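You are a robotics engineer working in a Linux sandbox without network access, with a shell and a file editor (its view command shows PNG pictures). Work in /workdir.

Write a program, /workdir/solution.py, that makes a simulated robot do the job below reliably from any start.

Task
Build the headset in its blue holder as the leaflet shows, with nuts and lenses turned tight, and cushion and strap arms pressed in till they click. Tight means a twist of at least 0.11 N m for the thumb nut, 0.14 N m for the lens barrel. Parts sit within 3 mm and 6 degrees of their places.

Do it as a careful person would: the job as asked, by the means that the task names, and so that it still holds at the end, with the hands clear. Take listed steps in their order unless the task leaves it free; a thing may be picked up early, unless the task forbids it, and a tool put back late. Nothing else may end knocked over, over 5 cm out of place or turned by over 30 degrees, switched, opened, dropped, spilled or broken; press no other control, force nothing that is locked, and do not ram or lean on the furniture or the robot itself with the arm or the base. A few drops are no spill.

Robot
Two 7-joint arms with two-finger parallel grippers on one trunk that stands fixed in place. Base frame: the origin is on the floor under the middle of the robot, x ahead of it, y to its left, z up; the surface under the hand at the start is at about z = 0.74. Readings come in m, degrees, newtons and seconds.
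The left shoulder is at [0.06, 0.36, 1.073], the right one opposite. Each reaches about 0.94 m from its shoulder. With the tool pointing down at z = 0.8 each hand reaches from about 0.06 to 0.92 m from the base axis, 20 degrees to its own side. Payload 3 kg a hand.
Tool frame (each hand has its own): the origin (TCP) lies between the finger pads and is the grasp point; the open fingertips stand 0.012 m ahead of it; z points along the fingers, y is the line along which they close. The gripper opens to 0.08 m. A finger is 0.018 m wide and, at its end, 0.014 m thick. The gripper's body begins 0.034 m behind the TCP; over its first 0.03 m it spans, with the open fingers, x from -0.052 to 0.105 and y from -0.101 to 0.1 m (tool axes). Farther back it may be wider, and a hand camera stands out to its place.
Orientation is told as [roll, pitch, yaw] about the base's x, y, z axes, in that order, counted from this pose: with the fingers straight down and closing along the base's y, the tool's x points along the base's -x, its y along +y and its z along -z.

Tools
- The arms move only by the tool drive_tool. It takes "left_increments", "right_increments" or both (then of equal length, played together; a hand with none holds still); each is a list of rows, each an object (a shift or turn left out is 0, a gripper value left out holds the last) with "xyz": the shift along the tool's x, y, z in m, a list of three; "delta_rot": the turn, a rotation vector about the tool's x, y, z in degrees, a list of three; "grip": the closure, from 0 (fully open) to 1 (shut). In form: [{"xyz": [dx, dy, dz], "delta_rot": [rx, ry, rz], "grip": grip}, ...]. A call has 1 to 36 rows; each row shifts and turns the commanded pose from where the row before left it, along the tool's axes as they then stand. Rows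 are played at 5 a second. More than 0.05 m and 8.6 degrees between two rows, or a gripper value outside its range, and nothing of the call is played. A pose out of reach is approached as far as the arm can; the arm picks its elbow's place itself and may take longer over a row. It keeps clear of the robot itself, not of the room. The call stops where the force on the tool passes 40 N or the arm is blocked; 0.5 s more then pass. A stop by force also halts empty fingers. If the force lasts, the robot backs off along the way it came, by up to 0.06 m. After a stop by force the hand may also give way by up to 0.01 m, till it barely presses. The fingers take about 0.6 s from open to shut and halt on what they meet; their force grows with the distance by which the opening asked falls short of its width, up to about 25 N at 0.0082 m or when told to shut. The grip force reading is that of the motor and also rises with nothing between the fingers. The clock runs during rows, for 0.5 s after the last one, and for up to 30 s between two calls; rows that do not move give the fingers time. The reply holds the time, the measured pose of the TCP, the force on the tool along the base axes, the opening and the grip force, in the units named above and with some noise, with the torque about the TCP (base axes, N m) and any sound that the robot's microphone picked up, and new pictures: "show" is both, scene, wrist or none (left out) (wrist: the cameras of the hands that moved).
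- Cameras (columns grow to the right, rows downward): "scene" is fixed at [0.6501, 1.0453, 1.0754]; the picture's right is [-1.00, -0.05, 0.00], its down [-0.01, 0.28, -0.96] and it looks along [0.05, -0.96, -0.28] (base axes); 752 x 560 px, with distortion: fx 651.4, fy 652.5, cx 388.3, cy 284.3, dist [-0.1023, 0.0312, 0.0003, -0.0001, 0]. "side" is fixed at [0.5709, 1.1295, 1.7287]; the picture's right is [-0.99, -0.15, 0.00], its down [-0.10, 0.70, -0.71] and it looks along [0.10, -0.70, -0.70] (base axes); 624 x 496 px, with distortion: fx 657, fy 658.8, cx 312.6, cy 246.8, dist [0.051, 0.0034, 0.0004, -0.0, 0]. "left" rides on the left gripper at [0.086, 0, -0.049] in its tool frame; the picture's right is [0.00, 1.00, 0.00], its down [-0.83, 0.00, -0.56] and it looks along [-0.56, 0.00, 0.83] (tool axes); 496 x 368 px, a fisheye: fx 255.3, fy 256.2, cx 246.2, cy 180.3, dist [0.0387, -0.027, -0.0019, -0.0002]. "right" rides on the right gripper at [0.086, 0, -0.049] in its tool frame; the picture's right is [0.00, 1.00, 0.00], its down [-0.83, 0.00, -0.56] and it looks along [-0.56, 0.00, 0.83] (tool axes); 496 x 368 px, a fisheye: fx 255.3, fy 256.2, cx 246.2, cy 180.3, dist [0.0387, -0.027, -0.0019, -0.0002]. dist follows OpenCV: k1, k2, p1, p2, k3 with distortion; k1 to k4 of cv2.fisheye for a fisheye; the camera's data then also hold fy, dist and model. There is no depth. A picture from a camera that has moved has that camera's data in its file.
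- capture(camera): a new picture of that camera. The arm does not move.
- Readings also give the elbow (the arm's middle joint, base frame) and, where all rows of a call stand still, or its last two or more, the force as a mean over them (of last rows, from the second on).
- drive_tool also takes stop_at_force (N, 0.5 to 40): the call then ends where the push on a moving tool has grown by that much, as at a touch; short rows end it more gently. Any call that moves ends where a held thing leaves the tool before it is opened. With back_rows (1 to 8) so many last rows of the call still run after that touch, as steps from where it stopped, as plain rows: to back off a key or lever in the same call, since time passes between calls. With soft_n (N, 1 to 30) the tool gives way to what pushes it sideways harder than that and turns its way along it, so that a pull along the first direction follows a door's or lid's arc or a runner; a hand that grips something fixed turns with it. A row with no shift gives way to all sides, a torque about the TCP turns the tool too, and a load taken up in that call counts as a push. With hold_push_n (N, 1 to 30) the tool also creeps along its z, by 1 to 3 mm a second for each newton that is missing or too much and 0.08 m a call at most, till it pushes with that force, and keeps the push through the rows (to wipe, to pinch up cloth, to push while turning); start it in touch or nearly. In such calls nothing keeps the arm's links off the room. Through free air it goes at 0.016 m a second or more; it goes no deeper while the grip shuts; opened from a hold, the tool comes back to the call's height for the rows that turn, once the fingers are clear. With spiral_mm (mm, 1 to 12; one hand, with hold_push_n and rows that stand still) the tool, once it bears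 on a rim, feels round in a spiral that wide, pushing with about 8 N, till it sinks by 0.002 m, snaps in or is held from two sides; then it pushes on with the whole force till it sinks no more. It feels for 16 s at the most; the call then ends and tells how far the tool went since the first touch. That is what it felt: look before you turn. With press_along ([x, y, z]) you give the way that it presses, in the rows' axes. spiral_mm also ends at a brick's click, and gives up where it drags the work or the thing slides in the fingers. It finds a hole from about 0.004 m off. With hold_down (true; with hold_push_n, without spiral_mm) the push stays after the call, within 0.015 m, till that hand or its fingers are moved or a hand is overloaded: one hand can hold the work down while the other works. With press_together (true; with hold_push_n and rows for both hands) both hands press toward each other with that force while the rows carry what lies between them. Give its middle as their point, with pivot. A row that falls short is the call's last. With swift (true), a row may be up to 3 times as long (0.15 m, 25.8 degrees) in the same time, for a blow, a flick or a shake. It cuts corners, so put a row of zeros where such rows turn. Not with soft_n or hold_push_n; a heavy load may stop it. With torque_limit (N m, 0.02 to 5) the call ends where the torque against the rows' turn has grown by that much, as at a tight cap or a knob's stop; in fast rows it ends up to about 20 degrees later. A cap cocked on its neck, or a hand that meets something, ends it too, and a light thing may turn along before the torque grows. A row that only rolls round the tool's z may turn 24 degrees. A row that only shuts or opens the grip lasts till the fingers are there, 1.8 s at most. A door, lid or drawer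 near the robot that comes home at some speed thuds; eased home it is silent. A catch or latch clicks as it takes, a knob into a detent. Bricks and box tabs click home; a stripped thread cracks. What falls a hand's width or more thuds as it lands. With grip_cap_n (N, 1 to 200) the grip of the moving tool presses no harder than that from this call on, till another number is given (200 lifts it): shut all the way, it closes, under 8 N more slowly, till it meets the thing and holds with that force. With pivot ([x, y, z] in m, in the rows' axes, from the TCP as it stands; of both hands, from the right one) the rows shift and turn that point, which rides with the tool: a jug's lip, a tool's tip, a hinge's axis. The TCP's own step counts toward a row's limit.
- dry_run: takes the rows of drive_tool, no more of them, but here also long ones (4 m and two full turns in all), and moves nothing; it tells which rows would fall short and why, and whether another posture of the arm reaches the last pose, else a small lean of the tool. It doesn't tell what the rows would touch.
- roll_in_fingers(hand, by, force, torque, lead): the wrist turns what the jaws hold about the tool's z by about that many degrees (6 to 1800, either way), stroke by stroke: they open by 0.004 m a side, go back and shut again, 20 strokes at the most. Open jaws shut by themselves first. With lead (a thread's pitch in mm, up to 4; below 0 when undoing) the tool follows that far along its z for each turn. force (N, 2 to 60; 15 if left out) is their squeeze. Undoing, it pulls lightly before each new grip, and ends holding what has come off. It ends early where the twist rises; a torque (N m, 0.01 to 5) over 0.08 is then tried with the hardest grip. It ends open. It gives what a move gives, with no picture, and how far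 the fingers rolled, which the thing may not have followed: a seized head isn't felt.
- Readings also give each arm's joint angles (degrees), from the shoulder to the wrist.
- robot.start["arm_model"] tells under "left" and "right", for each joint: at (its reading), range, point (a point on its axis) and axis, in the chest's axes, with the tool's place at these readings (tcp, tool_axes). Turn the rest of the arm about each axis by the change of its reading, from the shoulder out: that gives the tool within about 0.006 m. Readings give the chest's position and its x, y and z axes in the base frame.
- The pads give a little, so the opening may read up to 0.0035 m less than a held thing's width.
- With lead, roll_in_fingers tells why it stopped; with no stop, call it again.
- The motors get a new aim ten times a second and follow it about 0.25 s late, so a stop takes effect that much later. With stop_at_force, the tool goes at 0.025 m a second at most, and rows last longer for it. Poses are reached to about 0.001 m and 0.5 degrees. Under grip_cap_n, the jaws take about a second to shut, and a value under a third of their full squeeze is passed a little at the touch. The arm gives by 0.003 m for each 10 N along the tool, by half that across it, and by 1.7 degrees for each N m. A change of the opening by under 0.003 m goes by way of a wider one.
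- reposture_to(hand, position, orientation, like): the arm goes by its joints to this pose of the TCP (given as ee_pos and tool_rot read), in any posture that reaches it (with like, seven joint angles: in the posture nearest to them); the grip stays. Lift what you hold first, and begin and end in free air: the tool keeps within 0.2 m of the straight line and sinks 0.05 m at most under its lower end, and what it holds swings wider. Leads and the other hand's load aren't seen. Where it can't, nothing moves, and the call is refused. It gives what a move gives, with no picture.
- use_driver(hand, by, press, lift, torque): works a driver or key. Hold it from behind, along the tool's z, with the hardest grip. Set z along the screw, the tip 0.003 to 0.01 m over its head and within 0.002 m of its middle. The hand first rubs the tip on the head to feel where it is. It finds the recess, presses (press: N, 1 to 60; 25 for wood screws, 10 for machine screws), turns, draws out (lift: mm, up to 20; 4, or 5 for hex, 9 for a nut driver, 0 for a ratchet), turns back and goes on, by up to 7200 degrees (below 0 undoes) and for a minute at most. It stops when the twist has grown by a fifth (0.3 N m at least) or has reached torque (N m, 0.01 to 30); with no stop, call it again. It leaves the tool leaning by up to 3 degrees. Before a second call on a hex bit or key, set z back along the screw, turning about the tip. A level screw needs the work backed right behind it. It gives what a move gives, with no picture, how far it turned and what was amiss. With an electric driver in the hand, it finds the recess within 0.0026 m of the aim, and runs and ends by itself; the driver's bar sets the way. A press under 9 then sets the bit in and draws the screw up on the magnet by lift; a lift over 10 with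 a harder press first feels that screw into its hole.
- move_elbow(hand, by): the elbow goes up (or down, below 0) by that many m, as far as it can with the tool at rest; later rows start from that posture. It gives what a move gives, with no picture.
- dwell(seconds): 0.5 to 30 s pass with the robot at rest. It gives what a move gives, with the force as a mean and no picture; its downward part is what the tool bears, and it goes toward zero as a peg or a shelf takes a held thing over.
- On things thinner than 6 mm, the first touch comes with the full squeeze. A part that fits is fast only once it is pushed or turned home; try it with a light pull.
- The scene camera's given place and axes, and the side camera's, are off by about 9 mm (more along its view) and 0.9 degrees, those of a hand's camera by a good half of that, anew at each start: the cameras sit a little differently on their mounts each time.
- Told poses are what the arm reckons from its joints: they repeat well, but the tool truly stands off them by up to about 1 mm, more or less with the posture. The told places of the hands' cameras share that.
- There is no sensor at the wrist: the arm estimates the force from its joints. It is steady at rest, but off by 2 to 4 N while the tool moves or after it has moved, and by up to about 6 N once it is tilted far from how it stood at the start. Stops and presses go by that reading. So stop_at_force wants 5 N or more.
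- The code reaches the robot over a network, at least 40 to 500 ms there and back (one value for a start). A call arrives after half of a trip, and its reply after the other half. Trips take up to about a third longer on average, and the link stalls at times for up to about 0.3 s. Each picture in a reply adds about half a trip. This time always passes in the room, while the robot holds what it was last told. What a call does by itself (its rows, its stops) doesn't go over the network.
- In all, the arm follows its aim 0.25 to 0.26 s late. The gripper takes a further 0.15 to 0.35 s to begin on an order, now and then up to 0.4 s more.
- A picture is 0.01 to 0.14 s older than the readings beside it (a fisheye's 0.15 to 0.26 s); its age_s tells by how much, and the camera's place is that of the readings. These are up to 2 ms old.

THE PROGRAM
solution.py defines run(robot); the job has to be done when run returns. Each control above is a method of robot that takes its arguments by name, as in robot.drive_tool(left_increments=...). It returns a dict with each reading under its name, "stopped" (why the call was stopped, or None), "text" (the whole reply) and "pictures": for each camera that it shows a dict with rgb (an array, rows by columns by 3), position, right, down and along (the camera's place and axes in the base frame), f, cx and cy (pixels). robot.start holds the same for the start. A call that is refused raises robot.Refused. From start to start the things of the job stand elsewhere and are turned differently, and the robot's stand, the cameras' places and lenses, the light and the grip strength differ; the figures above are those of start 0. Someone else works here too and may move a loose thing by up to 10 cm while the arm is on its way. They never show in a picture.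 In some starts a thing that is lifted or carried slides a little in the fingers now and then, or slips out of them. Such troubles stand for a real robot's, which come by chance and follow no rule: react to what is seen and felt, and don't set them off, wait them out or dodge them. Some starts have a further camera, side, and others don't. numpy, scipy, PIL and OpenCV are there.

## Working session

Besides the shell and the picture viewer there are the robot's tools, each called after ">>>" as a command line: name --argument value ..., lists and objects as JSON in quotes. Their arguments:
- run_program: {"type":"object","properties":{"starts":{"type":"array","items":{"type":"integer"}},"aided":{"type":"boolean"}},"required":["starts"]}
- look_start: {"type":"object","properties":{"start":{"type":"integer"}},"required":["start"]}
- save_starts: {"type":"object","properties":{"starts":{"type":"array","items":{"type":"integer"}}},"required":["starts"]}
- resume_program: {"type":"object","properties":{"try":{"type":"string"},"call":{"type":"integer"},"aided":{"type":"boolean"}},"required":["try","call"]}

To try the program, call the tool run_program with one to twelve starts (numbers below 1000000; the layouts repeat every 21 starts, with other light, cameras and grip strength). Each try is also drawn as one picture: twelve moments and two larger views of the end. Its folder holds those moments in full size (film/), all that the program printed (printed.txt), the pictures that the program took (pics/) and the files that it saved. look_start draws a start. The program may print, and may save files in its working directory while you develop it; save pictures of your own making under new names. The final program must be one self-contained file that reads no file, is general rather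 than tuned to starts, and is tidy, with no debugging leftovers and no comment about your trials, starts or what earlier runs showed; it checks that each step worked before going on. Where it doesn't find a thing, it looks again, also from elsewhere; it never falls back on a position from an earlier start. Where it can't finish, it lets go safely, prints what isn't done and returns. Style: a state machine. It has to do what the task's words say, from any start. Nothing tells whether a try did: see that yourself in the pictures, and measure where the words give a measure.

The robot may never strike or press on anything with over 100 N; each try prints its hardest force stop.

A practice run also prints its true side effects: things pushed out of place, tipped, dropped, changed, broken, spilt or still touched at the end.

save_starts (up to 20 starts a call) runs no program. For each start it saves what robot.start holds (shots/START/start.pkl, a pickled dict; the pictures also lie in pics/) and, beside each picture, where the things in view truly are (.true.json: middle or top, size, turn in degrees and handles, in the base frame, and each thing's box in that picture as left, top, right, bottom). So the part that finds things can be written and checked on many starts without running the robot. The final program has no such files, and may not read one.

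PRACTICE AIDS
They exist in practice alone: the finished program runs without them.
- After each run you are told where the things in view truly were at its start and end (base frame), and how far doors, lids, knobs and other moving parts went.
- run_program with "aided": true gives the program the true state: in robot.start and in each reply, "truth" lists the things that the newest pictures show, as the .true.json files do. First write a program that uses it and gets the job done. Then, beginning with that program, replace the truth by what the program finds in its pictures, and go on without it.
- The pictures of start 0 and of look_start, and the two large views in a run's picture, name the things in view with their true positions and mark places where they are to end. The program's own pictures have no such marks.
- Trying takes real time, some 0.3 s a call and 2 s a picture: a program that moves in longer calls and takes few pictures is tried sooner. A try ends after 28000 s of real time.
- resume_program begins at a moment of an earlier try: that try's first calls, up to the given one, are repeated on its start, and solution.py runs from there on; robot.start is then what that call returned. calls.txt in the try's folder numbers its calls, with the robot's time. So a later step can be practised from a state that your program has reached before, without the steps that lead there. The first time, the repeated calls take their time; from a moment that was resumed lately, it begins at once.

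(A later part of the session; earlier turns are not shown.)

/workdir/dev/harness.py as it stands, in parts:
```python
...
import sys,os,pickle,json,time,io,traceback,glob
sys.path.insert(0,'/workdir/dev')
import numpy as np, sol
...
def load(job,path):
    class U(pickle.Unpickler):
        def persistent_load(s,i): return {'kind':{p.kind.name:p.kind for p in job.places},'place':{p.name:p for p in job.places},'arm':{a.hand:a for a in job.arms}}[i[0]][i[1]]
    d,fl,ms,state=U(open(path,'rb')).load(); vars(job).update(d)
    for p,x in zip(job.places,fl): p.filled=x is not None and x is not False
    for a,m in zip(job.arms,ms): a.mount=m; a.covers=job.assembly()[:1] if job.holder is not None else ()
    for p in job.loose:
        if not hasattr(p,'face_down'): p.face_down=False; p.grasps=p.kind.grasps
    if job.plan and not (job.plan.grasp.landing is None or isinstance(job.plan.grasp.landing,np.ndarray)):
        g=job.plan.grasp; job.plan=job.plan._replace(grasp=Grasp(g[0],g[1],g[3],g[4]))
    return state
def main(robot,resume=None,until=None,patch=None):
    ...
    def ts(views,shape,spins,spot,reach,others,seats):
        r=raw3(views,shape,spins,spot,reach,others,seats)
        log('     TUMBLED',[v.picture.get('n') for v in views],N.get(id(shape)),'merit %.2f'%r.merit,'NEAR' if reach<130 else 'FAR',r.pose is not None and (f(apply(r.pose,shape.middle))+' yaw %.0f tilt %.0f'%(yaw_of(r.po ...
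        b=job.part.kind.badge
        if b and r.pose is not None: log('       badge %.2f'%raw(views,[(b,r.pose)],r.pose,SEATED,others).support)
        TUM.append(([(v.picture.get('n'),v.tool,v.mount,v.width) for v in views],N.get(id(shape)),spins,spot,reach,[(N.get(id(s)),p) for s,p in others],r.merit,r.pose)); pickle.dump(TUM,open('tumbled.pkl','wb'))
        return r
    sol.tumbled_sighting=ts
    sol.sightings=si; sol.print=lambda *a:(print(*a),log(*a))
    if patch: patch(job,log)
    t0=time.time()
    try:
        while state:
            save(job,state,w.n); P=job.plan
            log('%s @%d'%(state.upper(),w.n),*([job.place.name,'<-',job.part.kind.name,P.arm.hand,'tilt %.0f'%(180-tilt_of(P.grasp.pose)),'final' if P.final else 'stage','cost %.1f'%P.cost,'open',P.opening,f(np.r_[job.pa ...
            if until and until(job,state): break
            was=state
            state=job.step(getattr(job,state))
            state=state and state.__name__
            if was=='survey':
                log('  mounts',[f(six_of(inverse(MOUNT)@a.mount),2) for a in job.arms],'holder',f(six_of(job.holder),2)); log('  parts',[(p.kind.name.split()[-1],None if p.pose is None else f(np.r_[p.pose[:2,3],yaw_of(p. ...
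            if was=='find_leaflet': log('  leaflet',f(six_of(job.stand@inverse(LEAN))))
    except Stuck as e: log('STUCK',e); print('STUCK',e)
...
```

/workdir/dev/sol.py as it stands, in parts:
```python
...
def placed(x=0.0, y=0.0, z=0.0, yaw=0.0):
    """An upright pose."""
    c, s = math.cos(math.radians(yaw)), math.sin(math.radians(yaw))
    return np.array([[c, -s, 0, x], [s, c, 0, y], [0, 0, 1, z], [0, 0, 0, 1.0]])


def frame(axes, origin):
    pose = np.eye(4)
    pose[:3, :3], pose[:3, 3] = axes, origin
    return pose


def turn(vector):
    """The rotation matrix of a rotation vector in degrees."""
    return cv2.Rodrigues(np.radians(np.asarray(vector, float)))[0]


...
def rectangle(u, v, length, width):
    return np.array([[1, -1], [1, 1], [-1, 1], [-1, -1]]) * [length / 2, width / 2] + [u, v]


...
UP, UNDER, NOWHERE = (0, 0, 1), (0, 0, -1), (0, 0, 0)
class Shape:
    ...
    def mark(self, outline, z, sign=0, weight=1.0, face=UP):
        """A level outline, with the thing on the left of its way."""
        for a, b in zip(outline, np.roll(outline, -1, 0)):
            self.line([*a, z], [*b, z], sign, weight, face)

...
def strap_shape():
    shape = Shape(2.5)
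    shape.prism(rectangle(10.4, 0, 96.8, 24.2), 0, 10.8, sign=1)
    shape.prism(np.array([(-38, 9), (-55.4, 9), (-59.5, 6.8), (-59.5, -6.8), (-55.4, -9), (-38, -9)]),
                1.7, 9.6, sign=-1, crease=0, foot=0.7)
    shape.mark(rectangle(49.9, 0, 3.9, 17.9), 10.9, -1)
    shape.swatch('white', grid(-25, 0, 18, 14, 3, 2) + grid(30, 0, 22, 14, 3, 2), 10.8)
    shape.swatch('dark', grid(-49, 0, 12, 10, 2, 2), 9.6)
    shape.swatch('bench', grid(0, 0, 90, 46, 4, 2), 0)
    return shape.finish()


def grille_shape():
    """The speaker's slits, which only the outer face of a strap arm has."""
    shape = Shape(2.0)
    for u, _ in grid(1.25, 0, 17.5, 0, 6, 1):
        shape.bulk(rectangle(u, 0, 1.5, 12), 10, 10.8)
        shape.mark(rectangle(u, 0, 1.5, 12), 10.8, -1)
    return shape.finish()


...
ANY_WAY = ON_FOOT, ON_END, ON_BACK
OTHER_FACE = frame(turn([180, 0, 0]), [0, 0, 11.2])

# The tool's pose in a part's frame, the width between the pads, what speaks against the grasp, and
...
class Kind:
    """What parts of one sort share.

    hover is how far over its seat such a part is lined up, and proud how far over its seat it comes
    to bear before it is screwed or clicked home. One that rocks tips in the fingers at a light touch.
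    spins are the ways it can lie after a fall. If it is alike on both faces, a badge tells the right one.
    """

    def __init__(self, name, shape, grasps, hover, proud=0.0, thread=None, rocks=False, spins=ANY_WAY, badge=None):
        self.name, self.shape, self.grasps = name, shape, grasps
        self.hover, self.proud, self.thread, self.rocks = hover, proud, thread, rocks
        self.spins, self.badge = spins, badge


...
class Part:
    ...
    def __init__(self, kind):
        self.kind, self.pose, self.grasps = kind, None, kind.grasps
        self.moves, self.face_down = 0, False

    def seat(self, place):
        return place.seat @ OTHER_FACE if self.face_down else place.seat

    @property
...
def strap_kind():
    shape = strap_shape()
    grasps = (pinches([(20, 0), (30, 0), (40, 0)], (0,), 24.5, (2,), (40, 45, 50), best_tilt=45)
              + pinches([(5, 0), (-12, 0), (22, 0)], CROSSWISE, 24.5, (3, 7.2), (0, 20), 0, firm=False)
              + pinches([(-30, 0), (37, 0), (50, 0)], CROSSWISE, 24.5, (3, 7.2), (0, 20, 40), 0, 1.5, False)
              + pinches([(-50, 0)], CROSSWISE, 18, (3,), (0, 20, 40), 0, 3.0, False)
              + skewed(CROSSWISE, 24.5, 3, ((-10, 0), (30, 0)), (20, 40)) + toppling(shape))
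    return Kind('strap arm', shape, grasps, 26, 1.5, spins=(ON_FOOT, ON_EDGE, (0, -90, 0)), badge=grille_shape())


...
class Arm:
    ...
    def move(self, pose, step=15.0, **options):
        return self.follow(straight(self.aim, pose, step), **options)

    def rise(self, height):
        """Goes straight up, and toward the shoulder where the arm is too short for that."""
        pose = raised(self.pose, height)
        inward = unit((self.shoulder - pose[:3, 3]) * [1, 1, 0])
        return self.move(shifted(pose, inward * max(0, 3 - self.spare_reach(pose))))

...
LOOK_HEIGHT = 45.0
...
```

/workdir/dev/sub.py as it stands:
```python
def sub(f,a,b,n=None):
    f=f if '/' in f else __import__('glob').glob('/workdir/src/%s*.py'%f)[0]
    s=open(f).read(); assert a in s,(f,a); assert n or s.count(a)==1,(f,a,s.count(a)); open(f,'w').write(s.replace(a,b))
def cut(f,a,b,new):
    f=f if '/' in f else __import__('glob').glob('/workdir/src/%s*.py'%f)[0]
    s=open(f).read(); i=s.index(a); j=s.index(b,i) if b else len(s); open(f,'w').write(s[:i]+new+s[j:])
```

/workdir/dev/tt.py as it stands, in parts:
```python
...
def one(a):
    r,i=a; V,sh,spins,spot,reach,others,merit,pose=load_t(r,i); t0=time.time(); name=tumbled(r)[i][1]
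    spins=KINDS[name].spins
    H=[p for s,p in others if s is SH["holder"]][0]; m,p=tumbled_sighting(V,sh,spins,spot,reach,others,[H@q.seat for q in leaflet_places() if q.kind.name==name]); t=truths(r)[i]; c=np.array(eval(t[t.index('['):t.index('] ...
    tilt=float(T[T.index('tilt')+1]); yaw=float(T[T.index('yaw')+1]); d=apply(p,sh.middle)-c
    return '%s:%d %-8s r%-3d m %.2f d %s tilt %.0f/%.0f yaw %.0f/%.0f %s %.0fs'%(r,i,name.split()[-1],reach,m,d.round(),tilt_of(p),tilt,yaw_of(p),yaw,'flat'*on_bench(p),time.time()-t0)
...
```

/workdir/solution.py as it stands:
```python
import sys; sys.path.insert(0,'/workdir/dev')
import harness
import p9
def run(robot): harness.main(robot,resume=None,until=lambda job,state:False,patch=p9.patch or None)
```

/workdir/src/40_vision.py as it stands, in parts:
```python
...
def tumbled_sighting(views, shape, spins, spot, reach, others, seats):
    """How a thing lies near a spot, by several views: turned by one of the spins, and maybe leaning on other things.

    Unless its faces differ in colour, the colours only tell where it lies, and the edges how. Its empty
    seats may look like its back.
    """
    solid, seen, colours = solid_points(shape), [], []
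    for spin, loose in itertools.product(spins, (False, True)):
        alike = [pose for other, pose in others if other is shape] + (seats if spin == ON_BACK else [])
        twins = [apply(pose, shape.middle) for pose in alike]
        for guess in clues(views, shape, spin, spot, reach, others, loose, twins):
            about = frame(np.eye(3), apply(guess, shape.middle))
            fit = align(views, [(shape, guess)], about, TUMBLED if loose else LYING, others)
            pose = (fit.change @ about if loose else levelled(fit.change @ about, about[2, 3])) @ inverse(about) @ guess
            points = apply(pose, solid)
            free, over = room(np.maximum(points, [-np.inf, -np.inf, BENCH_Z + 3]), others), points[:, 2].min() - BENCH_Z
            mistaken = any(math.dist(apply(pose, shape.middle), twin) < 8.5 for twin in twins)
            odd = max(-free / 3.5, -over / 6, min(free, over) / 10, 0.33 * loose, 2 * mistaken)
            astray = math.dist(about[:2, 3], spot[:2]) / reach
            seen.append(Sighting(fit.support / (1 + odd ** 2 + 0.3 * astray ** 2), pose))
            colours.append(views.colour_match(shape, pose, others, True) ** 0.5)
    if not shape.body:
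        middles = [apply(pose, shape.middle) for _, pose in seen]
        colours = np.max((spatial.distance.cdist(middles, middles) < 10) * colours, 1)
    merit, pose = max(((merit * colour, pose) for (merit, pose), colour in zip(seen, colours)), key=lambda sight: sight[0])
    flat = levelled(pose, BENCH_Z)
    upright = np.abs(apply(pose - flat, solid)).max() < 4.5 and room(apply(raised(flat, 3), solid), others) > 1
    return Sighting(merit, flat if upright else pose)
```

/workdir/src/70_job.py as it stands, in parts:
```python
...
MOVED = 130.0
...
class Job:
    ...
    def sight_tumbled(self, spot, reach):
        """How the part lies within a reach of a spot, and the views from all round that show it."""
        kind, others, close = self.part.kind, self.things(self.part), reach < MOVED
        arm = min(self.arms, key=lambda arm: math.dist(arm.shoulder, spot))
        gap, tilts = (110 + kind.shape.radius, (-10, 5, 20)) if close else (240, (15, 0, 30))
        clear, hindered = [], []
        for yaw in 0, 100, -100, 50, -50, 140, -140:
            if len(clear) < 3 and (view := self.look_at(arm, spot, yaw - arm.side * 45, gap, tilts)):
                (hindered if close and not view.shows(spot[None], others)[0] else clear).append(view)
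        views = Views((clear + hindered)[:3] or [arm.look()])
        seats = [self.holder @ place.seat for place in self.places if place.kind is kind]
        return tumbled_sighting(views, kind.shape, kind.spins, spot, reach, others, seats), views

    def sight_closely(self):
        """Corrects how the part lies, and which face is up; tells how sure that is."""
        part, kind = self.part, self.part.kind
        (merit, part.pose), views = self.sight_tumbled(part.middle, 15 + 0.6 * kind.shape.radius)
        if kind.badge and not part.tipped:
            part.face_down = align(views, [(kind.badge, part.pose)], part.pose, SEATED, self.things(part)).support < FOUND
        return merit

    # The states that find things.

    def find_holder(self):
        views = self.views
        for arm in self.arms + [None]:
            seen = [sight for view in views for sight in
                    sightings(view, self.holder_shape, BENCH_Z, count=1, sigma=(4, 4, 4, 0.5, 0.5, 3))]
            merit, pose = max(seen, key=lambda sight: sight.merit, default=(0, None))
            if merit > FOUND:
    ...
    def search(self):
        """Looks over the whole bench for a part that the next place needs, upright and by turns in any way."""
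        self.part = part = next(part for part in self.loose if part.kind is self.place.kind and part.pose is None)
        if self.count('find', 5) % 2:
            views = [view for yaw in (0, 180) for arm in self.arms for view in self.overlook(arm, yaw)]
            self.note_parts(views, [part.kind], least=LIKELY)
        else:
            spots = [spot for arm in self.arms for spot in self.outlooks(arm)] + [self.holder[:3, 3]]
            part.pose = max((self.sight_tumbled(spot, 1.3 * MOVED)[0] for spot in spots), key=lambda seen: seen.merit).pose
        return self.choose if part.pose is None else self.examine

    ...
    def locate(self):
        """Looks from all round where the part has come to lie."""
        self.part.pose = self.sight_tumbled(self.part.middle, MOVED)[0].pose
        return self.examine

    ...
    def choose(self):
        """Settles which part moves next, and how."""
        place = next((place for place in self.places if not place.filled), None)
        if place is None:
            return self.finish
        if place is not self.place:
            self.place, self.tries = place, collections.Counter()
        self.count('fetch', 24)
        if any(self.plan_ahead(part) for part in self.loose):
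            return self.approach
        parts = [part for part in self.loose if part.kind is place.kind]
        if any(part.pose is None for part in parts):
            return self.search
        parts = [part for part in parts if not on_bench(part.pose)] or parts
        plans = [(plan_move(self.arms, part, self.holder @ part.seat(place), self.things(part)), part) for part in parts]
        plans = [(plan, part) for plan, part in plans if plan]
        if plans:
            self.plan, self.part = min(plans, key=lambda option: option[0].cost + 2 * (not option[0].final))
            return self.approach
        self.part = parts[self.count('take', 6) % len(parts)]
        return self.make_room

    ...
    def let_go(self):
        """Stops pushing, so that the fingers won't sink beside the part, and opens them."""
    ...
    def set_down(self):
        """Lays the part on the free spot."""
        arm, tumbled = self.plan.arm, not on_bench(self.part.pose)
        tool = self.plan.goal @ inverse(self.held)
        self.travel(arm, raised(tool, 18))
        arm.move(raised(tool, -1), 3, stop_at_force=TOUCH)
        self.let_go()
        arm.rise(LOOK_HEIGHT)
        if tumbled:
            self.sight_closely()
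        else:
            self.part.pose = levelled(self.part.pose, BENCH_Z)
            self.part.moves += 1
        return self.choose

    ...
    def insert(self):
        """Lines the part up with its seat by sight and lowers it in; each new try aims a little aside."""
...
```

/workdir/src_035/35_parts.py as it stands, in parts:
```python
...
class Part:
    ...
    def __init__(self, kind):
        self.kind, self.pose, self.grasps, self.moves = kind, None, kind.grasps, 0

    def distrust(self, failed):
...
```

```bash
cd /workdir && grep -c "heard: snap" runs/054_start1017/log.txt; cat > /tmp/e.py <<'E'
import sys,re; sys.path.insert(0,'/workdir/dev')
from sub import *
cut('30','def grille_shape():','LEAN = ','')
sub('30',"""    shape.mark(rectangle(49.9, 0, 3.9, 17.9), 10.9, -1)
""","""    shape.mark(rectangle(49.9, 0, 3.9, 17.9), 10.9, -1)
    shape.mark(rectangle(49.9, 0, 3.9, 17.9)[::-1], -0.1, -1, face=UNDER)
""") if 0 else None
sub('35',"OTHER_FACE = frame(turn([180, 0, 0]), [0, 0, 11.2])\n","")
sub('35'," If it is alike on both faces, a badge tells the right one.","")
sub('35',", spins=ANY_WAY, badge=None):",", spins=ANY_WAY):")
sub('35',"""        self.hover, self.proud, self.thread, self.rocks = hover, proud, thread, rocks
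        self.spins, self.badge = spins, badge
""","""        self.hover, self.proud, self.thread, self.rocks, self.spins = hover, proud, thread, rocks, spins
""")
sub('35',"""        self.kind, self.pose, self.grasps = kind, None, kind.grasps
        self.moves, self.face_down = 0, False

    def seat(self, place):
        return place.seat @ OTHER_FACE if self.face_down else place.seat
""","""        self.kind, self.pose, self.grasps, self.moves = kind, None, kind.grasps, 0
""")
sub('35',", badge=grille_shape())",")")
s=open('/workdir/src/70_job.py').read(); s=s.replace('part.seat(place)','place.seat'); open('/workdir/src/70_job.py','w').write(s)
cut('70','    def sight_closely(self):','    # The states that find things','''    def sight_closely(self):
        """Corrects how the part lies; tells how sure that is."""
        merit, self.part.pose = self.sight_tumbled(self.part.middle, 15 + 0.6 * self.part.kind.shape.radius)
        return merit

''')
sub('70','"""How the part lies within a reach of a spot, and the views from all round that show it."""','"""How the part lies within a reach of a spot, by views from all round."""')
sub('70',"others, seats), views\n","others, seats)\n")
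sub('70',"self.sight_tumbled(spot, 1.3 * MOVED)[0] for","self.sight_tumbled(spot, 1.3 * MOVED) for")
sub('70',"self.sight_tumbled(self.part.middle, MOVED)[0].pose","self.sight_tumbled(self.part.middle, MOVED).pose")
sub('70','''        self.let_go()
        arm.rise(LOOK_HEIGHT)
        if tumbled:
''','''        self.let_go()
        if self.part.tipped:
            arm.move(arm.pose @ placed(z=-20))
        arm.rise(LOOK_HEIGHT)
        if tumbled:
''')
sub('40',"min(free, over) / 10, 0.33 * loose, 2 * mistaken)","min(free, over) / 10, max(0.33, free / 12) * loose, 2 * mistaken)")
E
python3 /tmp/e.py; dev/build.sh; python3 - <<'E'
s=open('/workdir/dev/harness.py').read()
a=s.index("        b=job.part.kind.badge"); b=s.index("        TUM.append")
s=s[:a]+s[b:]
s=s.replace("        if not hasattr(p,'face_down'): p.face_down=False; p.grasps=p.kind.grasps\n","        p.grasps=p.kind.grasps\n").replace(",'DOWN'*getattr(job.part,'face_down',0)]","]")
open('/workdir/dev/harness.py','w').write(s)
E
grep -n "badge\|grille\|face_down" -r src dev/harness.py; time python3 dev/tt.py 54_1017:69,71,72,74,75,77,78,80,82,83 53_77:2,4,5 54_1011:12,22,61 54_1014:18,24,27,8 54_1020:31,7
```

```text
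3
54_1017:69 arm      r51  m 0.27 d [ 1. -2.  4.] tilt 70/90 yaw 180/-90  11s
54_1017:71 arm      r51  m 0.29 d [ 0. -2.  0.] tilt 90/90 yaw -180/-91  12s
54_1017:72 arm      r51  m 0.24 d [1. 0. 0.] tilt 90/90 yaw -92/-1  11s
54_1017:74 arm      r51  m 0.23 d [ 1. -0.  0.] tilt 90/90 yaw -92/-2  11s
54_1017:75 arm      r51  m 0.23 d [ 1. -0.  0.] tilt 90/90 yaw -92/-2  11s
54_1017:77 arm      r51  m 0.24 d [1. 0. 0.] tilt 90/90 yaw -91/-1  11s
54_1017:78 arm      r51  m 0.23 d [1. 0. 0.] tilt 90/90 yaw -91/-1  11s
54_1017:80 arm      r51  m 0.23 d [-156.   63.  -81.] tilt 90/0 yaw -91/-90  11s
54_1017:82 arm      r51  m 0.27 d [ 1. -0.  0.] tilt 90/90 yaw -91/-1  12s
54_1017:83 arm      r51  m 0.22 d [0. 0. 0.] tilt 90/90 yaw -91/-1  11smultiprocessing.pool.RemoteTraceback: 
"""
Traceback (most recent call last):
  File "/workdir/dev/tt.py", line 16, in one
    H=[p for s,p in others if s is SH["holder"]][0]; m,p=tumbled_sighting(V,sh,spins,spot,reach,others,[H@q.seat for q in leaflet_places() if q.kind.name==name]); t=truths(r)[i]; c=np.array(eval(t[t.index('['):t.index(']')+1]))*1e3; T=t.split()
                                                                                                                                                                                                     ~~~~~~~^^^^^
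ValueError: substring not found
"""

The above exception was the direct cause of the following exception:

Traceback (most recent call last):
  File "/workdir/dev/tt.py", line 25, in <module>
    for l in P.imap(one,jobs): print(l,flush=True)
             ~~~~~~^^^^^^^^^^
ValueError: substring not found

real	1m5.674s
user	2m3.966s
sys	0m4.729s
```

```bash
cd /workdir && wc -l src/*.py dev/sol.py && cat dev/build.sh && cat dev/try.sh && cat dev/drops.json
```

```text
    19 src/00_head.py
    92 src/10_geometry.py
   174 src/20_shape.py
   225 src/30_models.py
   230 src/35_parts.py
   422 src/40_vision.py
   224 src/50_arm.py
   228 src/60_planning.py
   636 src/70_job.py
  2266 dev/sol.py
  4516 total
#!/bin/bash
cd /workdir; python3 - <<'P'
import glob
parts=[open(f).read().strip('\n') for f in sorted(glob.glob('src/*.py'))]
open('/workdir/dev/sol.py','w').write('\n\n\n'.join(parts)+'\n')
P
#!/bin/bash
# try.sh 'resume' 'until expr' [patch module]
cd /workdir; dev/build.sh
cat > solution.py <<P
import sys; sys.path.insert(0,'/workdir/dev')
import harness
${3:+import $3}
def run(robot): harness.main(robot,resume=${1:-None},until=lambda job,state:${2:-False},patch=${3:+$3.patch or }None)
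P
{"*":[0,1,11],"from":0.1}
```

```bash
cd /workdir && cat src/70_job.py
```

```text
# ---------------------------------------------------------------- the job

FOUND, LIKELY = 0.3, 0.17
MOVED = 130.0
TOUCH = 8.0
STAYED, SLID, SWUNG = (0.3, 0.3, 0.3, 0.3, 0.4, 0.3), (0.7, 0.3, 3.5, 0.5, 2.5, 0.5), (1.5, 0.3, 3.5, 0.5, 11, 0.5)
NUDGES = 1.3 * np.array([(0, 0, 0), (1, 0, 0), (-1, 0, 0), (0, -1, 0), (0, 1, 0),
                         (1, -1, 0), (-1, -1, 0), (1, 1, 0), (-1, 1, 0)])
SEATED, ASKEW = (0.7, 0.7, 0.5, 0.3, 0.3, 0.7), (1.5, 1.5, 2.5, 2.0, 2.0, 2.0)
FACING_ROBOT = (-120, -60)
OUTLOOKS = (630, 420), (845, 350), (600, 140)


class Stuck(Exception):
    """The job can't go on."""


class Job:
    """The state machine: each state is a method that returns the next state."""

    def __init__(self, robot):
        readings = dict(robot.start)
        self.arms = [Arm(robot, hand, readings) for hand in ('left', 'right')]
        self.places = leaflet_places()
        self.loose = [Part(place.kind) for place in self.places]
        self.holder_shape, self.cover_shape = holder_shape(), cover_shape()
        self.leaflet_shape, self.stand_shape, self.brink_shape = leaflet_shape(), stand_shape(), brink_shape()
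        self.holder = self.stand = None
        self.views = [arm.view(readings['pictures'][arm.hand]) for arm in self.arms if arm.hand in readings['pictures']]
        self.place = self.part = self.plan = self.held = None
        self.tries = collections.Counter()

    def step(self, state):
        """Runs a state and gives the next one."""
        try:
            return state()
        except Dropped:
            return self.recover
        except Blocked:
            return self.back_off if self.plan else self.give_up
        except Stuck as why:
            print(f'Giving up: {why}.')
            return self.give_up

    def count(self, what, most):
        """Counts a try at the present place, and gives up after too many."""
        self.tries[what] += 1
        if self.tries[what] > most:
            raise Stuck(f'too many tries to {what} the {self.place.name}')
        return self.tries[what]

    # What is where.

    def assembly(self, upto=None):
        """The holder with the parts fitted so far, or with those that come before a place."""
        places = self.places[:self.places.index(upto)] if upto else [p for p in self.places if p.filled]
        return [(self.holder_shape, self.holder)] + [(p.kind.shape, self.holder @ p.seat) for p in places]

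    def things(self, without=None, upto=None):
        things = [(part.kind.shape, part.pose) for part in self.loose if part is not without and part.pose is not None]
        if self.stand is not None:
            things.append((self.stand_shape, self.stand))
        return things + ([(self.brink_shape, self.holder)] + self.assembly(upto) if self.holder is not None else [])

    def note_parts(self, views, kinds, low=BENCH_LOW, high=BENCH_HIGH, least=FOUND):
        """Takes the best sightings between two corners of the bench as the places of loose parts."""
        seen = []
        for kind in kinds:
            wanted, sure = sum(part.kind is kind for part in self.loose), []
            for view in views:
                for merit, pose in sightings(view, kind.shape, BENCH_Z, low, high, wanted + 2) if len(sure) < wanted else ():
                    seen.append((merit, kind, levelled(pose, BENCH_Z)))
                    if merit > 0.5 and all(distance(pose, other) > 14 for other in sure):
                        sure.append(pose)
        unmatched = list(self.loose)
        for merit, kind, pose in sorted(seen, key=lambda sight: -sight[0]):
            gaps = {part: 15 if part.pose is None else distance(part.pose, pose) for part in unmatched if part.kind is kind}
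            part = min(gaps, key=gaps.get, default=None)
            if part and gaps[part] < MOVED and merit > (least if gaps[part] <= 15 else 0.45):
                if room(apply(pose, [(0, 0, 4)]), self.things(part)) > 3:
                    part.pose = pose
                    unmatched.remove(part)

    def sight_assembly(self, view, others):
        """Corrects the headset's pose, which has some play in the holder, by its outermost parts."""
        housing = next(index for index, place in enumerate(self.places) if place.name == 'visor housing')
        things = [(self.cover_shape, self.holder)] + self.assembly()[1:]
        fit = align(view, things[housing + 1:] or things, self.holder, (1.2, 1.2, 0.5, 0.08, 0.08, 0.5), others)
        holder = levelled(fit.change @ self.holder, BENCH_Z)
        if fit.count > 180 and fit.support > (0.3 if distance(holder, self.holder) < 1.5 else 0.42):
            self.plan = self.plan._replace(goal=holder @ inverse(self.holder) @ self.plan.goal)
            self.holder = holder

    def sight_load(self, view):
        """Corrects how the part sits in the fingers, where it may have slid."""
        shape, pose = self.part.kind.shape, view.tool @ self.held
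        across = unit(np.cross(view.tool[:3, 1], UP))
        about = frame(np.stack([across, view.tool[:3, 1], np.cross(across, view.tool[:3, 1])], 1), view.tool[:3, 3])
        stayed, slid, swung = (align(view, [(shape, pose)], about, sigma, self.assembly()) for sigma in (STAYED, SLID, SWUNG))
        fit = slid if slid.support > stayed.support + (0.06 if self.short_of_seat() > 1.3 else 0.12) else stayed
        fit = swung if swung.support > fit.support + 0.1 else fit
        self.held = inverse(view.tool) @ fit.change @ pose

    def sight_both(self):
        view = self.plan.arm.look()
        self.sight_load(view)
        self.sight_assembly(view, [(self.part.kind.shape, view.tool @ self.held)])

    # Getting about.

    def clear_way(self, arm, goal, opening):
        """The poses that lead over all things toward a goal. A load is kept low, so that it can't fall far."""
        start, loaded = arm.pose, self.held is not None
        things = self.things(self.part if loaded else None)
        points, radii = gripper_balls(round(opening))
        if loaded:
            load = apply(self.held, solid_points(self.part.kind.shape))
            points, radii = np.r_[points, load], np.r_[radii, np.zeros(len(load))]
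        floor = BENCH_Z + (14 if distance(start, goal) < 60 else 26 if loaded else 65)

        def lowest(pose):
            there = apply(pose, points)
            least = floor - there[:, 2].min()
            for lift in (least if loaded else max(least, 0)) + np.arange(0, 260, 6):
                if room(there + [0, 0, lift], things, radii, 10) > 9:
                    break
            return pose[2, 3] + lift

        way = arm.arc(start, goal, 3)
        heights = np.array([lowest(pose) for pose in way])
        heights[[0, -1]] = np.maximum(heights[[0, -1]], [start[2, 3], goal[2, 3]])
        heights = np.minimum(np.maximum.accumulate(heights), np.maximum.accumulate(heights[::-1])[::-1])
        return [raised(pose, z - pose[2, 3]) for pose, z in zip(way[::3], ndimage.maximum_filter1d(heights, 7)[::3])]

    def travel(self, arm, goal, opening=None, afresh=False):
        """Goes up, across and down to a pose."""
        start, way = arm.pose, self.clear_way(arm, goal, max(arm.width, opening or 0))
        rise = straight(start, way[0], 18) + way[:1] if distance(start, way[0]) > 1 else []
        across = [pose for a, b in itertools.pairwise(way) for pose in straight(a, b, 45 if self.held is None else 25, 8.2)]
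        sink = way[-1:] + straight(way[-1], goal, 18) if distance(way[-1], goal) > 0.1 else []
        grips = {len(rise): opening} if opening is not None and abs(opening - arm.width) > 3 else None
        stopped = arm.follow(rise + across + (sink + [goal] if self.held is None else []), grips)
        if arm.tangled and not afresh:
            arm.untangle()
            return self.travel(arm, goal, opening, True)
        arm.settle()
        if sink and self.held is not None and not stopped:
            stopped = arm.move(goal, 5, stop_at_force=1.5 * TOUCH)
        if stopped and distance(arm.pose, goal) > 8:
            raise Blocked()

    def make_way(self, arm):
        """Sends the other arm to rest."""
        for other in self.arms:
            if other is not arm and distance(other.pose, other.rest) > 20:
                self.travel(other, other.rest)

    def look_at(self, arm, target, yaw, gap, tilts=(15, 0, -15, 30, -30)):
        """A view of a point from a side and a distance that the arm can manage, or None."""
        for farther, tilt in itertools.product((0, 60, 120), tilts):
            pose = arm.viewpoint(np.array(target, float), yaw, tilt, gap + farther)
            if strain(arm, pose, 0) < 1 and gripper_room(pose, WIDEST, self.things(), 21) > 20:
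                with contextlib.suppress(Blocked):
                    self.make_way(arm)
                    self.travel(arm, pose, WIDEST)
                    return arm.look()
                arm.rise(30)
        return None

    def outlooks(self, arm):
        """Spots from over which an arm's half of the bench can be seen."""
        middle = 0 if self.holder is None else self.holder[1, 3]
        return [np.array([x, middle + arm.side * y, BENCH_Z]) for x, y in OUTLOOKS]

    def overlook(self, arm, yaw):
        return list(filter(None, (self.look_at(arm, spot, yaw, 300) for spot in self.outlooks(arm))))

    def sight_tumbled(self, spot, reach):
        """How the part lies within a reach of a spot, by views from all round."""
        kind, others, close = self.part.kind, self.things(self.part), reach < MOVED
        arm = min(self.arms, key=lambda arm: math.dist(arm.shoulder, spot))
        gap, tilts = (110 + kind.shape.radius, (-10, 5, 20)) if close else (240, (15, 0, 30))
        clear, hindered = [], []
        for yaw in 0, 100, -100, 50, -50, 140, -140:
            if len(clear) < 3 and (view := self.look_at(arm, spot, yaw - arm.side * 45, gap, tilts)):
                (hindered if close and not view.shows(spot[None], others)[0] else clear).append(view)
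        views = Views((clear + hindered)[:3] or [arm.look()])
        seats = [self.holder @ place.seat for place in self.places if place.kind is kind]
        return tumbled_sighting(views, kind.shape, kind.spins, spot, reach, others, seats)

    def sight_closely(self):
        """Corrects how the part lies; tells how sure that is."""
        merit, self.part.pose = self.sight_tumbled(self.part.middle, 15 + 0.6 * self.part.kind.shape.radius)
        return merit

    # The states that find things.

    def find_holder(self):
        views = self.views
        for arm in self.arms + [None]:
            seen = [sight for view in views for sight in
                    sightings(view, self.holder_shape, BENCH_Z, count=1, sigma=(4, 4, 4, 0.5, 0.5, 3))]
            merit, pose = max(seen, key=lambda sight: sight.merit, default=(0, None))
            if merit > FOUND:
                self.holder = levelled(pose, BENCH_Z)
                for each in self.arms:
                    each.covers = self.assembly()
                return self.survey
            views = self.overlook(arm, 0) if arm else []
        raise Stuck('the holder was not found')

    def survey(self):
        """Learns how each camera sits from views of the holder, and finds the parts."""
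        wide, close = [], []
        for arm in self.arms[::-1]:
            outlooks, views = self.overlook(arm, 0), []
            for gaps in (220, 160), (160, 220):
                views += filter(None, (self.look_at(arm, self.holder[:3, 3], arm.side * yaw, gap)
                                       for yaw, gap in zip((0, 50, -20, -65, -185, -130), itertools.cycle(gaps))))
                if (holder := calibrate(arm, views, self.holder_shape, self.holder)) is not None:
                    break
            else:
                raise Stuck(f'the {arm.hand} camera does not show the holder well enough')
            self.holder = holder
            for view in outlooks:
                view.remount(arm.mount)
            wide, close = wide + outlooks, close + views
        self.views = []
        self.note_parts(wide + close, dict.fromkeys(part.kind for part in self.loose))
        return self.find_leaflet

    def find_leaflet(self):
        """Finds the leaflet, which the hands have to keep clear of."""
        behind = self.holder @ placed(0, 190)
        low, high = behind[:2, 3] - [100, 250], behind[:2, 3] + [120, 250]
        for arm, yaw in itertools.product(self.arms, (0, 180)):
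            view = self.look_at(arm, behind[:3, 3] + [0, 0, 50], yaw, 380, (-10, -25) if yaw == 0 else (50, 40))
            seen = sightings(view, self.leaflet_shape, BENCH_Z, low, high, 2, yaws=FACING_ROBOT) if view else []
            if seen and seen[0].merit > FOUND:
                self.stand = seen[0].pose @ LEAN
                return self.choose
        self.stand = behind @ LEAN
        return self.choose

    def search(self):
        """Looks over the whole bench for a part that the next place needs, upright and by turns in any way."""
        self.part = part = next(part for part in self.loose if part.kind is self.place.kind and part.pose is None)
        if self.count('find', 5) % 2:
            views = [view for yaw in (0, 180) for arm in self.arms for view in self.overlook(arm, yaw)]
            self.note_parts(views, [part.kind], least=LIKELY)
        else:
            spots = [spot for arm in self.arms for spot in self.outlooks(arm)] + [self.holder[:3, 3]]
            part.pose = max((self.sight_tumbled(spot, 1.3 * MOVED) for spot in spots), key=lambda seen: seen.merit).pose
        return self.choose if part.pose is None else self.examine

    def relocate(self):
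        """Looks from farther off whether the part lies upright near where it was last seen."""
        arm, part, was = self.plan.arm, self.part, self.part.pose
        spot, part.pose = was[:2, 3], None
        view = self.look_at(arm, (*spot, BENCH_Z), arm.twist(arm.pose)[0], 240) or arm.look()
        self.note_parts([view], dict.fromkeys(other.kind for other in self.loose), spot - MOVED, spot + MOVED)
        if part.pose is not None and on_bench(was) and self.count('relocate', 20) % 2:
            return self.choose
        part.pose = was if part.pose is None else part.pose
        return self.locate

    def locate(self):
        """Looks from all round where the part has come to lie."""
        self.part.pose = self.sight_tumbled(self.part.middle, MOVED).pose
        return self.examine

    def examine(self):
        """Looks whether the part is really there. The longer it has been sought, the less sure the sight has to be."""
        if self.sight_closely() < 0.25 - 0.02 * self.tries['find']:
            self.part.pose = None
        return self.choose

    # The states that move a part.

    def choose(self):
        """Settles which part moves next, and how."""
        place = next((place for place in self.places if not place.filled), None)
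        if place is None:
            return self.finish
        if place is not self.place:
< truncated lines 286-327 >
...lds, part, self.holder @ place.seat, things, self.things(part, place))
        if plan:
            self.plan, self.part = plan, part
        return plan is not None

    def approach(self):
        """Brings the open hand over the part and looks whether it still lies there."""
        arm, part = self.plan.arm, self.part
        self.make_way(arm)
        self.travel(arm, drawn_back(part.pose @ self.plan.grasp.pose, LOOK_HEIGHT), self.plan.opening)
        view, shape, was, others = arm.look(), part.kind.shape, part.pose, self.things(part)
        near, far = (align(view, [(shape, was)], was, lying(shape, was, doubt), others) for doubt in (1.5, 6.0))
        fit = far if near.support < 0.6 and far.support > near.support + 0.08 else near
        pose = fit.change @ was
        colours = view.colour_match(shape, pose, others) if on_bench(was) else 0.6
        if fit.support < 0.55 and fit.support * colours < LIKELY:
            part.distrust(self.plan.grasp)
            return self.relocate
        part.pose = levelled(pose, BENCH_Z) if on_bench(was) else pose
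        return self.pick if distance(was, pose) < 4 else self.choose

    def pick(self):
        """Takes the part and measures how it sits in the fingers."""
        arm, part, grasp = self.plan.arm, self.part, self.plan.grasp
        tool = part.pose @ grasp.pose
        arm.move(drawn_back(tool, 22))
        arm.move(tool, 4, stop_at_force=TOUCH)
        if arm.pose[2, 3] < tool[2, 3] + 2:
            arm.set_opening(0)
            if -(4 if grasp.firm else 20) < arm.width - grasp.width < 2 and arm.width > 1:
                doubt = (0.8, 0.8, 0.15, 0.1, 0.1, 2) if grasp.firm else (8, 8, 0.15, 0.1, 0.1, 15)
                doubt = doubt if on_bench(part.pose) else TUMBLED
                merit, pose = sighting(arm.look(), part.kind.shape, part.pose, doubt, self.things(part))
                self.held, arm.loaded = inverse(arm.pose) @ (pose if merit > 0.12 else part.pose), True
                return self.carry if self.plan.final else self.set_down
            arm.set_opening(self.plan.opening)
        part.distrust(grasp)
        arm.rise(LOOK_HEIGHT)
        return self.relocate

    def drag(self):
        """Draws a part that no hand can take into the open, with a light push of the shut fingertips."""
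        arm, part = self.plan.arm, self.part
        tool = part.pose @ self.plan.grasp.pose
        self.make_way(arm)
        self.travel(arm, raised(tool, 15), 0)
        arm.move(raised(tool, -10), 2, stop_at_force=TOUCH)
        down = -arm.pose[2, :3]
        arm.move(shifted(arm.pose, (self.plan.goal - part.pose)[:3, 3]), 2.5, hold_push_n=TOUCH, press_along=down.tolist())
        arm.rise(LOOK_HEIGHT)
        part.pose = self.plan.goal
        return self.locate

    def let_go(self):
        """Stops pushing, so that the fingers won't sink beside the part, and opens them."""
        arm = self.plan.arm
        arm.move(raised(arm.pose, 0.2))
        self.part.pose, self.held = arm.pose @ self.held, None
        opening = max(arm.width, self.plan.grasp.width) + RELEASE_GAP
        roomy = gripper_room(raised(arm.pose, 1), opening + RELEASE_GAP, self.things(self.part)) > 1
        arm.set_opening(opening + RELEASE_GAP * roomy)

    def set_down(self):
        """Lays the part on the free spot."""
        arm, tumbled = self.plan.arm, not on_bench(self.part.pose)
        tool = self.plan.goal @ inverse(self.held)
        self.travel(arm, raised(tool, 18))
        arm.move(raised(tool, -1), 3, stop_at_force=TOUCH)
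        self.let_go()
        if self.part.tipped:
            arm.move(arm.pose @ placed(z=-20))
        arm.rise(LOOK_HEIGHT)
        if tumbled:
            self.sight_closely()
        else:
            self.part.pose = levelled(self.part.pose, BENCH_Z)
            self.part.moves += 1
        return self.choose

    def put_back(self):
        """Takes the part in the fingers to a free spot, without trying to turn it over."""
        arm, part, grasp = self.plan.arm, self.part, self.plan.grasp
        if grasp.landing is not None:
            grasp = grasp._replace(landing=resting(part.kind.shape, turn_of(part.pose)))
        hold = Hold(0.0, arm, grasp, self.plan.opening)
        plan = plan_to_spot([hold], part.kind, arm.pose[:2, 3] - [150, 0], self.things(part))
        if plan is None:
            raise Stuck(f'there is no room to lay the {part.kind.name} down')
        self.plan = plan
        return self.set_down

    def carry(self):
        """Brings the part over its seat. A big one would hide the headset, so it halts beside it for a look."""
        arm, kind = self.plan.arm, self.part.kind
        if kind.shape.radius > 50:
            self.travel(arm, shifted(self.over_seat(kind.hover + 30), -90 * self.holder[:3, 1]))
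            self.sight_both()
            if self.ill_held():
                return self.put_back
        self.travel(arm, self.over_seat(kind.hover + 8))
        return self.insert

    # The states that fit a part.

    def over_seat(self, height):
        """The tool's pose that holds the part at a height over its seat."""
        return raised(self.plan.goal @ inverse(self.held), height)

    def short_of_seat(self):
        """How far the part in the fingers stands over where it should bear."""
        return (self.plan.arm.pose @ self.held)[2, 3] - self.plan.goal[2, 3] - self.part.kind.proud

    def ill_held(self):
        """Whether the part has turned or slid in the fingers too far to be fitted."""
        arm, kind = self.plan.arm, self.part.kind
        return (tilt_of(self.held @ self.plan.grasp.pose) > (4.5 if kind.thread else 8)
                or arm.width < self.plan.grasp.width - 5
                or gripper_room(self.over_seat(kind.proud), arm.width, self.assembly()) < -1.5)

    def lower(self, tool):
        """Lowers the part until it bears; where it catches, eases it in with small circles."""
        arm, proud, before = self.plan.arm, self.part.kind.proud, math.inf
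        arm.move(raised(tool, -2), 2, stop_at_force=TOUCH)
        while 1.3 < (short := self.short_of_seat()) < before - 1:
            pressed, before = raised(tool, proud + short - 2), short
            ring = [shifted(pressed, [radius * math.cos(angle), radius * math.sin(angle), 0])
                    for radius, angle in zip(np.linspace(0.6, 2.0, 15), np.arange(15) * np.pi / 3)]
            arm.follow(ring + [pressed], stop_at_force=2.5 * TOUCH)
            tool = shifted(tool, (arm.pose - tool)[:3, 3] * [1, 1, 0])
            arm.move(raised(tool, proud + self.short_of_seat() + 0.5))
            arm.move(raised(tool, -2), 2, stop_at_force=TOUCH)

    def takes_both_studs(self, tool):
        """Lowers a part that rocks in the fingers just past the studs' tips, and looks if it stays level."""
        arm = self.plan.arm
        arm.move(raised(tool, self.part.kind.hover - 7), 1.5, stop_at_force=TOUCH)
        self.sight_load(arm.look())
        return tilt_of(arm.pose @ self.held) < 1.5 and self.short_of_seat() < self.part.kind.hover - 5

    def insert(self):
        """Lines the part up with its seat by sight and lowers it in; each new try aims a little aside."""
        arm, kind = self.plan.arm, self.part.kind
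        tries = self.count('insert', 3 * len(NUDGES)) % len(NUDGES)
        arm.settle()
        self.sight_both()
        if self.ill_held():
            return self.put_back
        tool = shifted(self.over_seat(0), NUDGES[tries - 1] @ self.holder[:3, :3].T)
        arm.move(raised(tool, kind.hover), stop_at_force=2 * TOUCH)
        arm.clicked = False
        if not kind.rocks or self.takes_both_studs(tool):
            self.lower(tool)
            self.sight_both()
            if 1.3 < self.short_of_seat() < 6:
                self.lower(self.over_seat(0))
        if self.short_of_seat() > 1.8:
            arm.move(raised(arm.pose, max(4, tool[2, 3] + kind.hover + 8 - arm.pose[2, 3])), 4)
            if tries:
                return self.insert if tries % 5 else self.carry
            self.part.distrust(self.plan.grasp)
            return self.put_back
        if kind.proud:
            return self.screw if kind.thread else self.click
        self.let_go()
        return self.inspect

    def height_on_thread(self, expected):
        """How far the part is seen to stand over its seat."""
        goal = self.plan.goal
        fit = align(self.plan.arm.look(), [(self.part.kind.shape, raised(goal, expected))], goal,
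                    (0.5, 0.5, 1.5, 0.05, 0.05, 0.01), self.assembly())
        return expected + apply(fit.change, goal[:3, 3])[2] - goal[2, 3]

    def stroke_range(self):
        """The pose where a stroke begins on the seated part, and the stroke's angle."""
        tool = raised(self.plan.goal @ self.plan.grasp.pose, 1.0)
        back, forth = free_roll(self.plan.arm, tool, self.plan.grasp.width, self.assembly())
        return tool @ placed(yaw=back), forth - back

    def screw(self):
        """Starts the part on its thread."""
        arm, thread = self.plan.arm, self.part.kind.thread
        start, angle = self.stroke_range()
        ahead = angle - arm.twist(start)[0] + arm.twist(arm.pose)[0]
        arm.move(raised(arm.pose, -0.5))
        self.part.pose, self.held, arm.loaded = self.plan.goal, None, False
        arm.drive(rolls(min(ahead, 0.7 * thread.angle)))
        return self.run_down if thread.angle > 2 * angle else self.tighten

    def run_down(self):
        """Runs the part down a long thread with light strokes of the wrist, and ends with a firm one."""
        arm, kind = self.plan.arm, self.part.kind
        loose, light = self.plan.grasp.width + RELEASE_GAP, self.plan.grasp.width - 2
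        start, angle = self.stroke_range()
        advance, height = kind.proud * angle / kind.thread.angle, kind.proud
        for _ in range(4):
            count, was = max(2, round(height / advance)), height
            for _ in range(count):
                height = max(0, height - advance)
                arm.stroke(raised(start, max(0, height - 1)), loose, angle, light)
            height = self.height_on_thread(height)
            if height < 0.4 or height > was - count * advance / 3:
                break
        arm.stroke(start, loose, angle, 0)
        return self.tighten

    def tighten(self):
        """Turns the part on until the wrist feels the twist that it needs."""
        arm, thread, loose = self.plan.arm, self.part.kind.thread, self.plan.grasp.width + RELEASE_GAP
        start, angle = self.stroke_range()
        if self.count('tighten', 16) % 4 == 0 and thread.angle > 2 * angle:
            arm.stroke(start, loose, angle, 0)
        arm.stroke(start @ placed(yaw=max(0, angle - 75) / 2), loose)
        reply = arm.call('roll_in_fingers', hand=arm.hand, by=55, force=25, torque=thread.torque)
        return self.inspect if 'rose to the torque' in reply['text'] else self.tighten

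    def click(self):
        """Presses the part in with the grip until it clicks."""
        arm = self.plan.arm
        if not arm.clicked:
            resting = arm.aim
            arm.move(raised(resting, -8), 2)
            arm.move(resting, 4)
        self.let_go()
        return self.inspect if arm.clicked else self.press

    def press(self):
        """Presses on the part from above with the fingertips."""
        tries = self.count('press in', 3)
        self.plan.arm.rise(40)
        self.part.pose = self.plan.goal
        ways = [(strain(arm, self.holder @ way.pose, 25) + way.cost + (arm is not self.plan.arm), arm, way)
                for arm in self.arms for way in self.place.presses]
        _, arm, way = min(ways, key=lambda option: option[0])
        tool = self.holder @ way.pose
        self.plan = self.plan._replace(arm=arm)
        self.make_way(arm)
        self.travel(arm, raised(tool, 20), way.width)
        arm.set_opening(way.width)
        arm.clicked = False
        arm.move(raised(tool, -14), 2, stop_at_force=15 + 6 * tries)
        return self.inspect if arm.clicked else self.press

    def inspect(self):
        """Looks whether the part sits in its place, if need be from more sides; else it is loose again."""
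        arm, part, shape = self.plan.arm, self.part, self.part.kind.shape
        arm.rise(40)
        yaw = arm.twist(arm.pose)[0]
        for turned in 0, 50, -50:
            view = turned and self.look_at(arm, self.plan.goal[:3, 3], yaw + turned, 140) or arm.look()
            self.sight_assembly(view, [(shape, self.plan.goal)])
            goal, others = self.plan.goal, self.assembly()
            seated, askew = (align(view, [(shape, goal)], goal, sigma, others) for sigma in (SEATED, ASKEW))
            points = apply(goal, solid_points(shape))
            off = (apply(askew.change, points) - points)[:, 2].max()
            if not part.kind.proud and off > 2.5 and askew.support > max(0.5, seated.support + 0.12):
                self.count('seat', 4)
                part.pose = askew.change @ goal
                return self.choose
            colours = 1 if part.kind.proud else view.colour_match(shape, goal, others, fitted=True)
            if seated.support > 0.65 or seated.support * colours > LIKELY:
                self.place.filled = True
                self.loose.remove(part)
                return self.choose
        return self.locate

    # The states after a mishap, and the last ones.

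    def recover(self):
        """Goes on after the part has slipped out of the fingers."""
        arm = self.plan.arm
        self.part.pose, self.held = arm.pose @ self.held, None
        self.part.pose = raised(self.part.pose, BENCH_Z + 15 - self.part.middle[2])
        arm.rise(30)
        return self.locate

    def back_off(self):
        """Goes on after an arm was stopped on its way."""
        self.count('reach', 6)
        for arm in self.arms:
            if distance(arm.pose, arm.rest) > 20:
                arm.rise(40)
        if self.part in self.loose:
            self.part.distrust(self.plan.grasp)
        return self.choose if self.held is None else self.put_back

    def give_up(self):
        """Lays down what a hand holds, and opens the fingers."""
        with contextlib.suppress(Blocked, Dropped, Stuck):
            if self.held is not None:
                self.put_back()
                self.set_down()
            elif self.plan:
                self.plan.arm.set_opening(self.plan.opening)
        return self.finish

    def finish(self):
        """Takes the hands clear and tells what isn't done."""
        for arm in self.arms:
            with contextlib.suppress(Blocked, Dropped):
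                self.travel(arm, arm.rest)
        missing = [place.name for place in self.places if not place.filled]
        print('Not fitted: ' + ', '.join(missing) + '.' if missing else 'The headset is built.')


def run(robot):
    job = Job(robot)
    state = job.find_holder
    while state:
        state = job.step(state)
```

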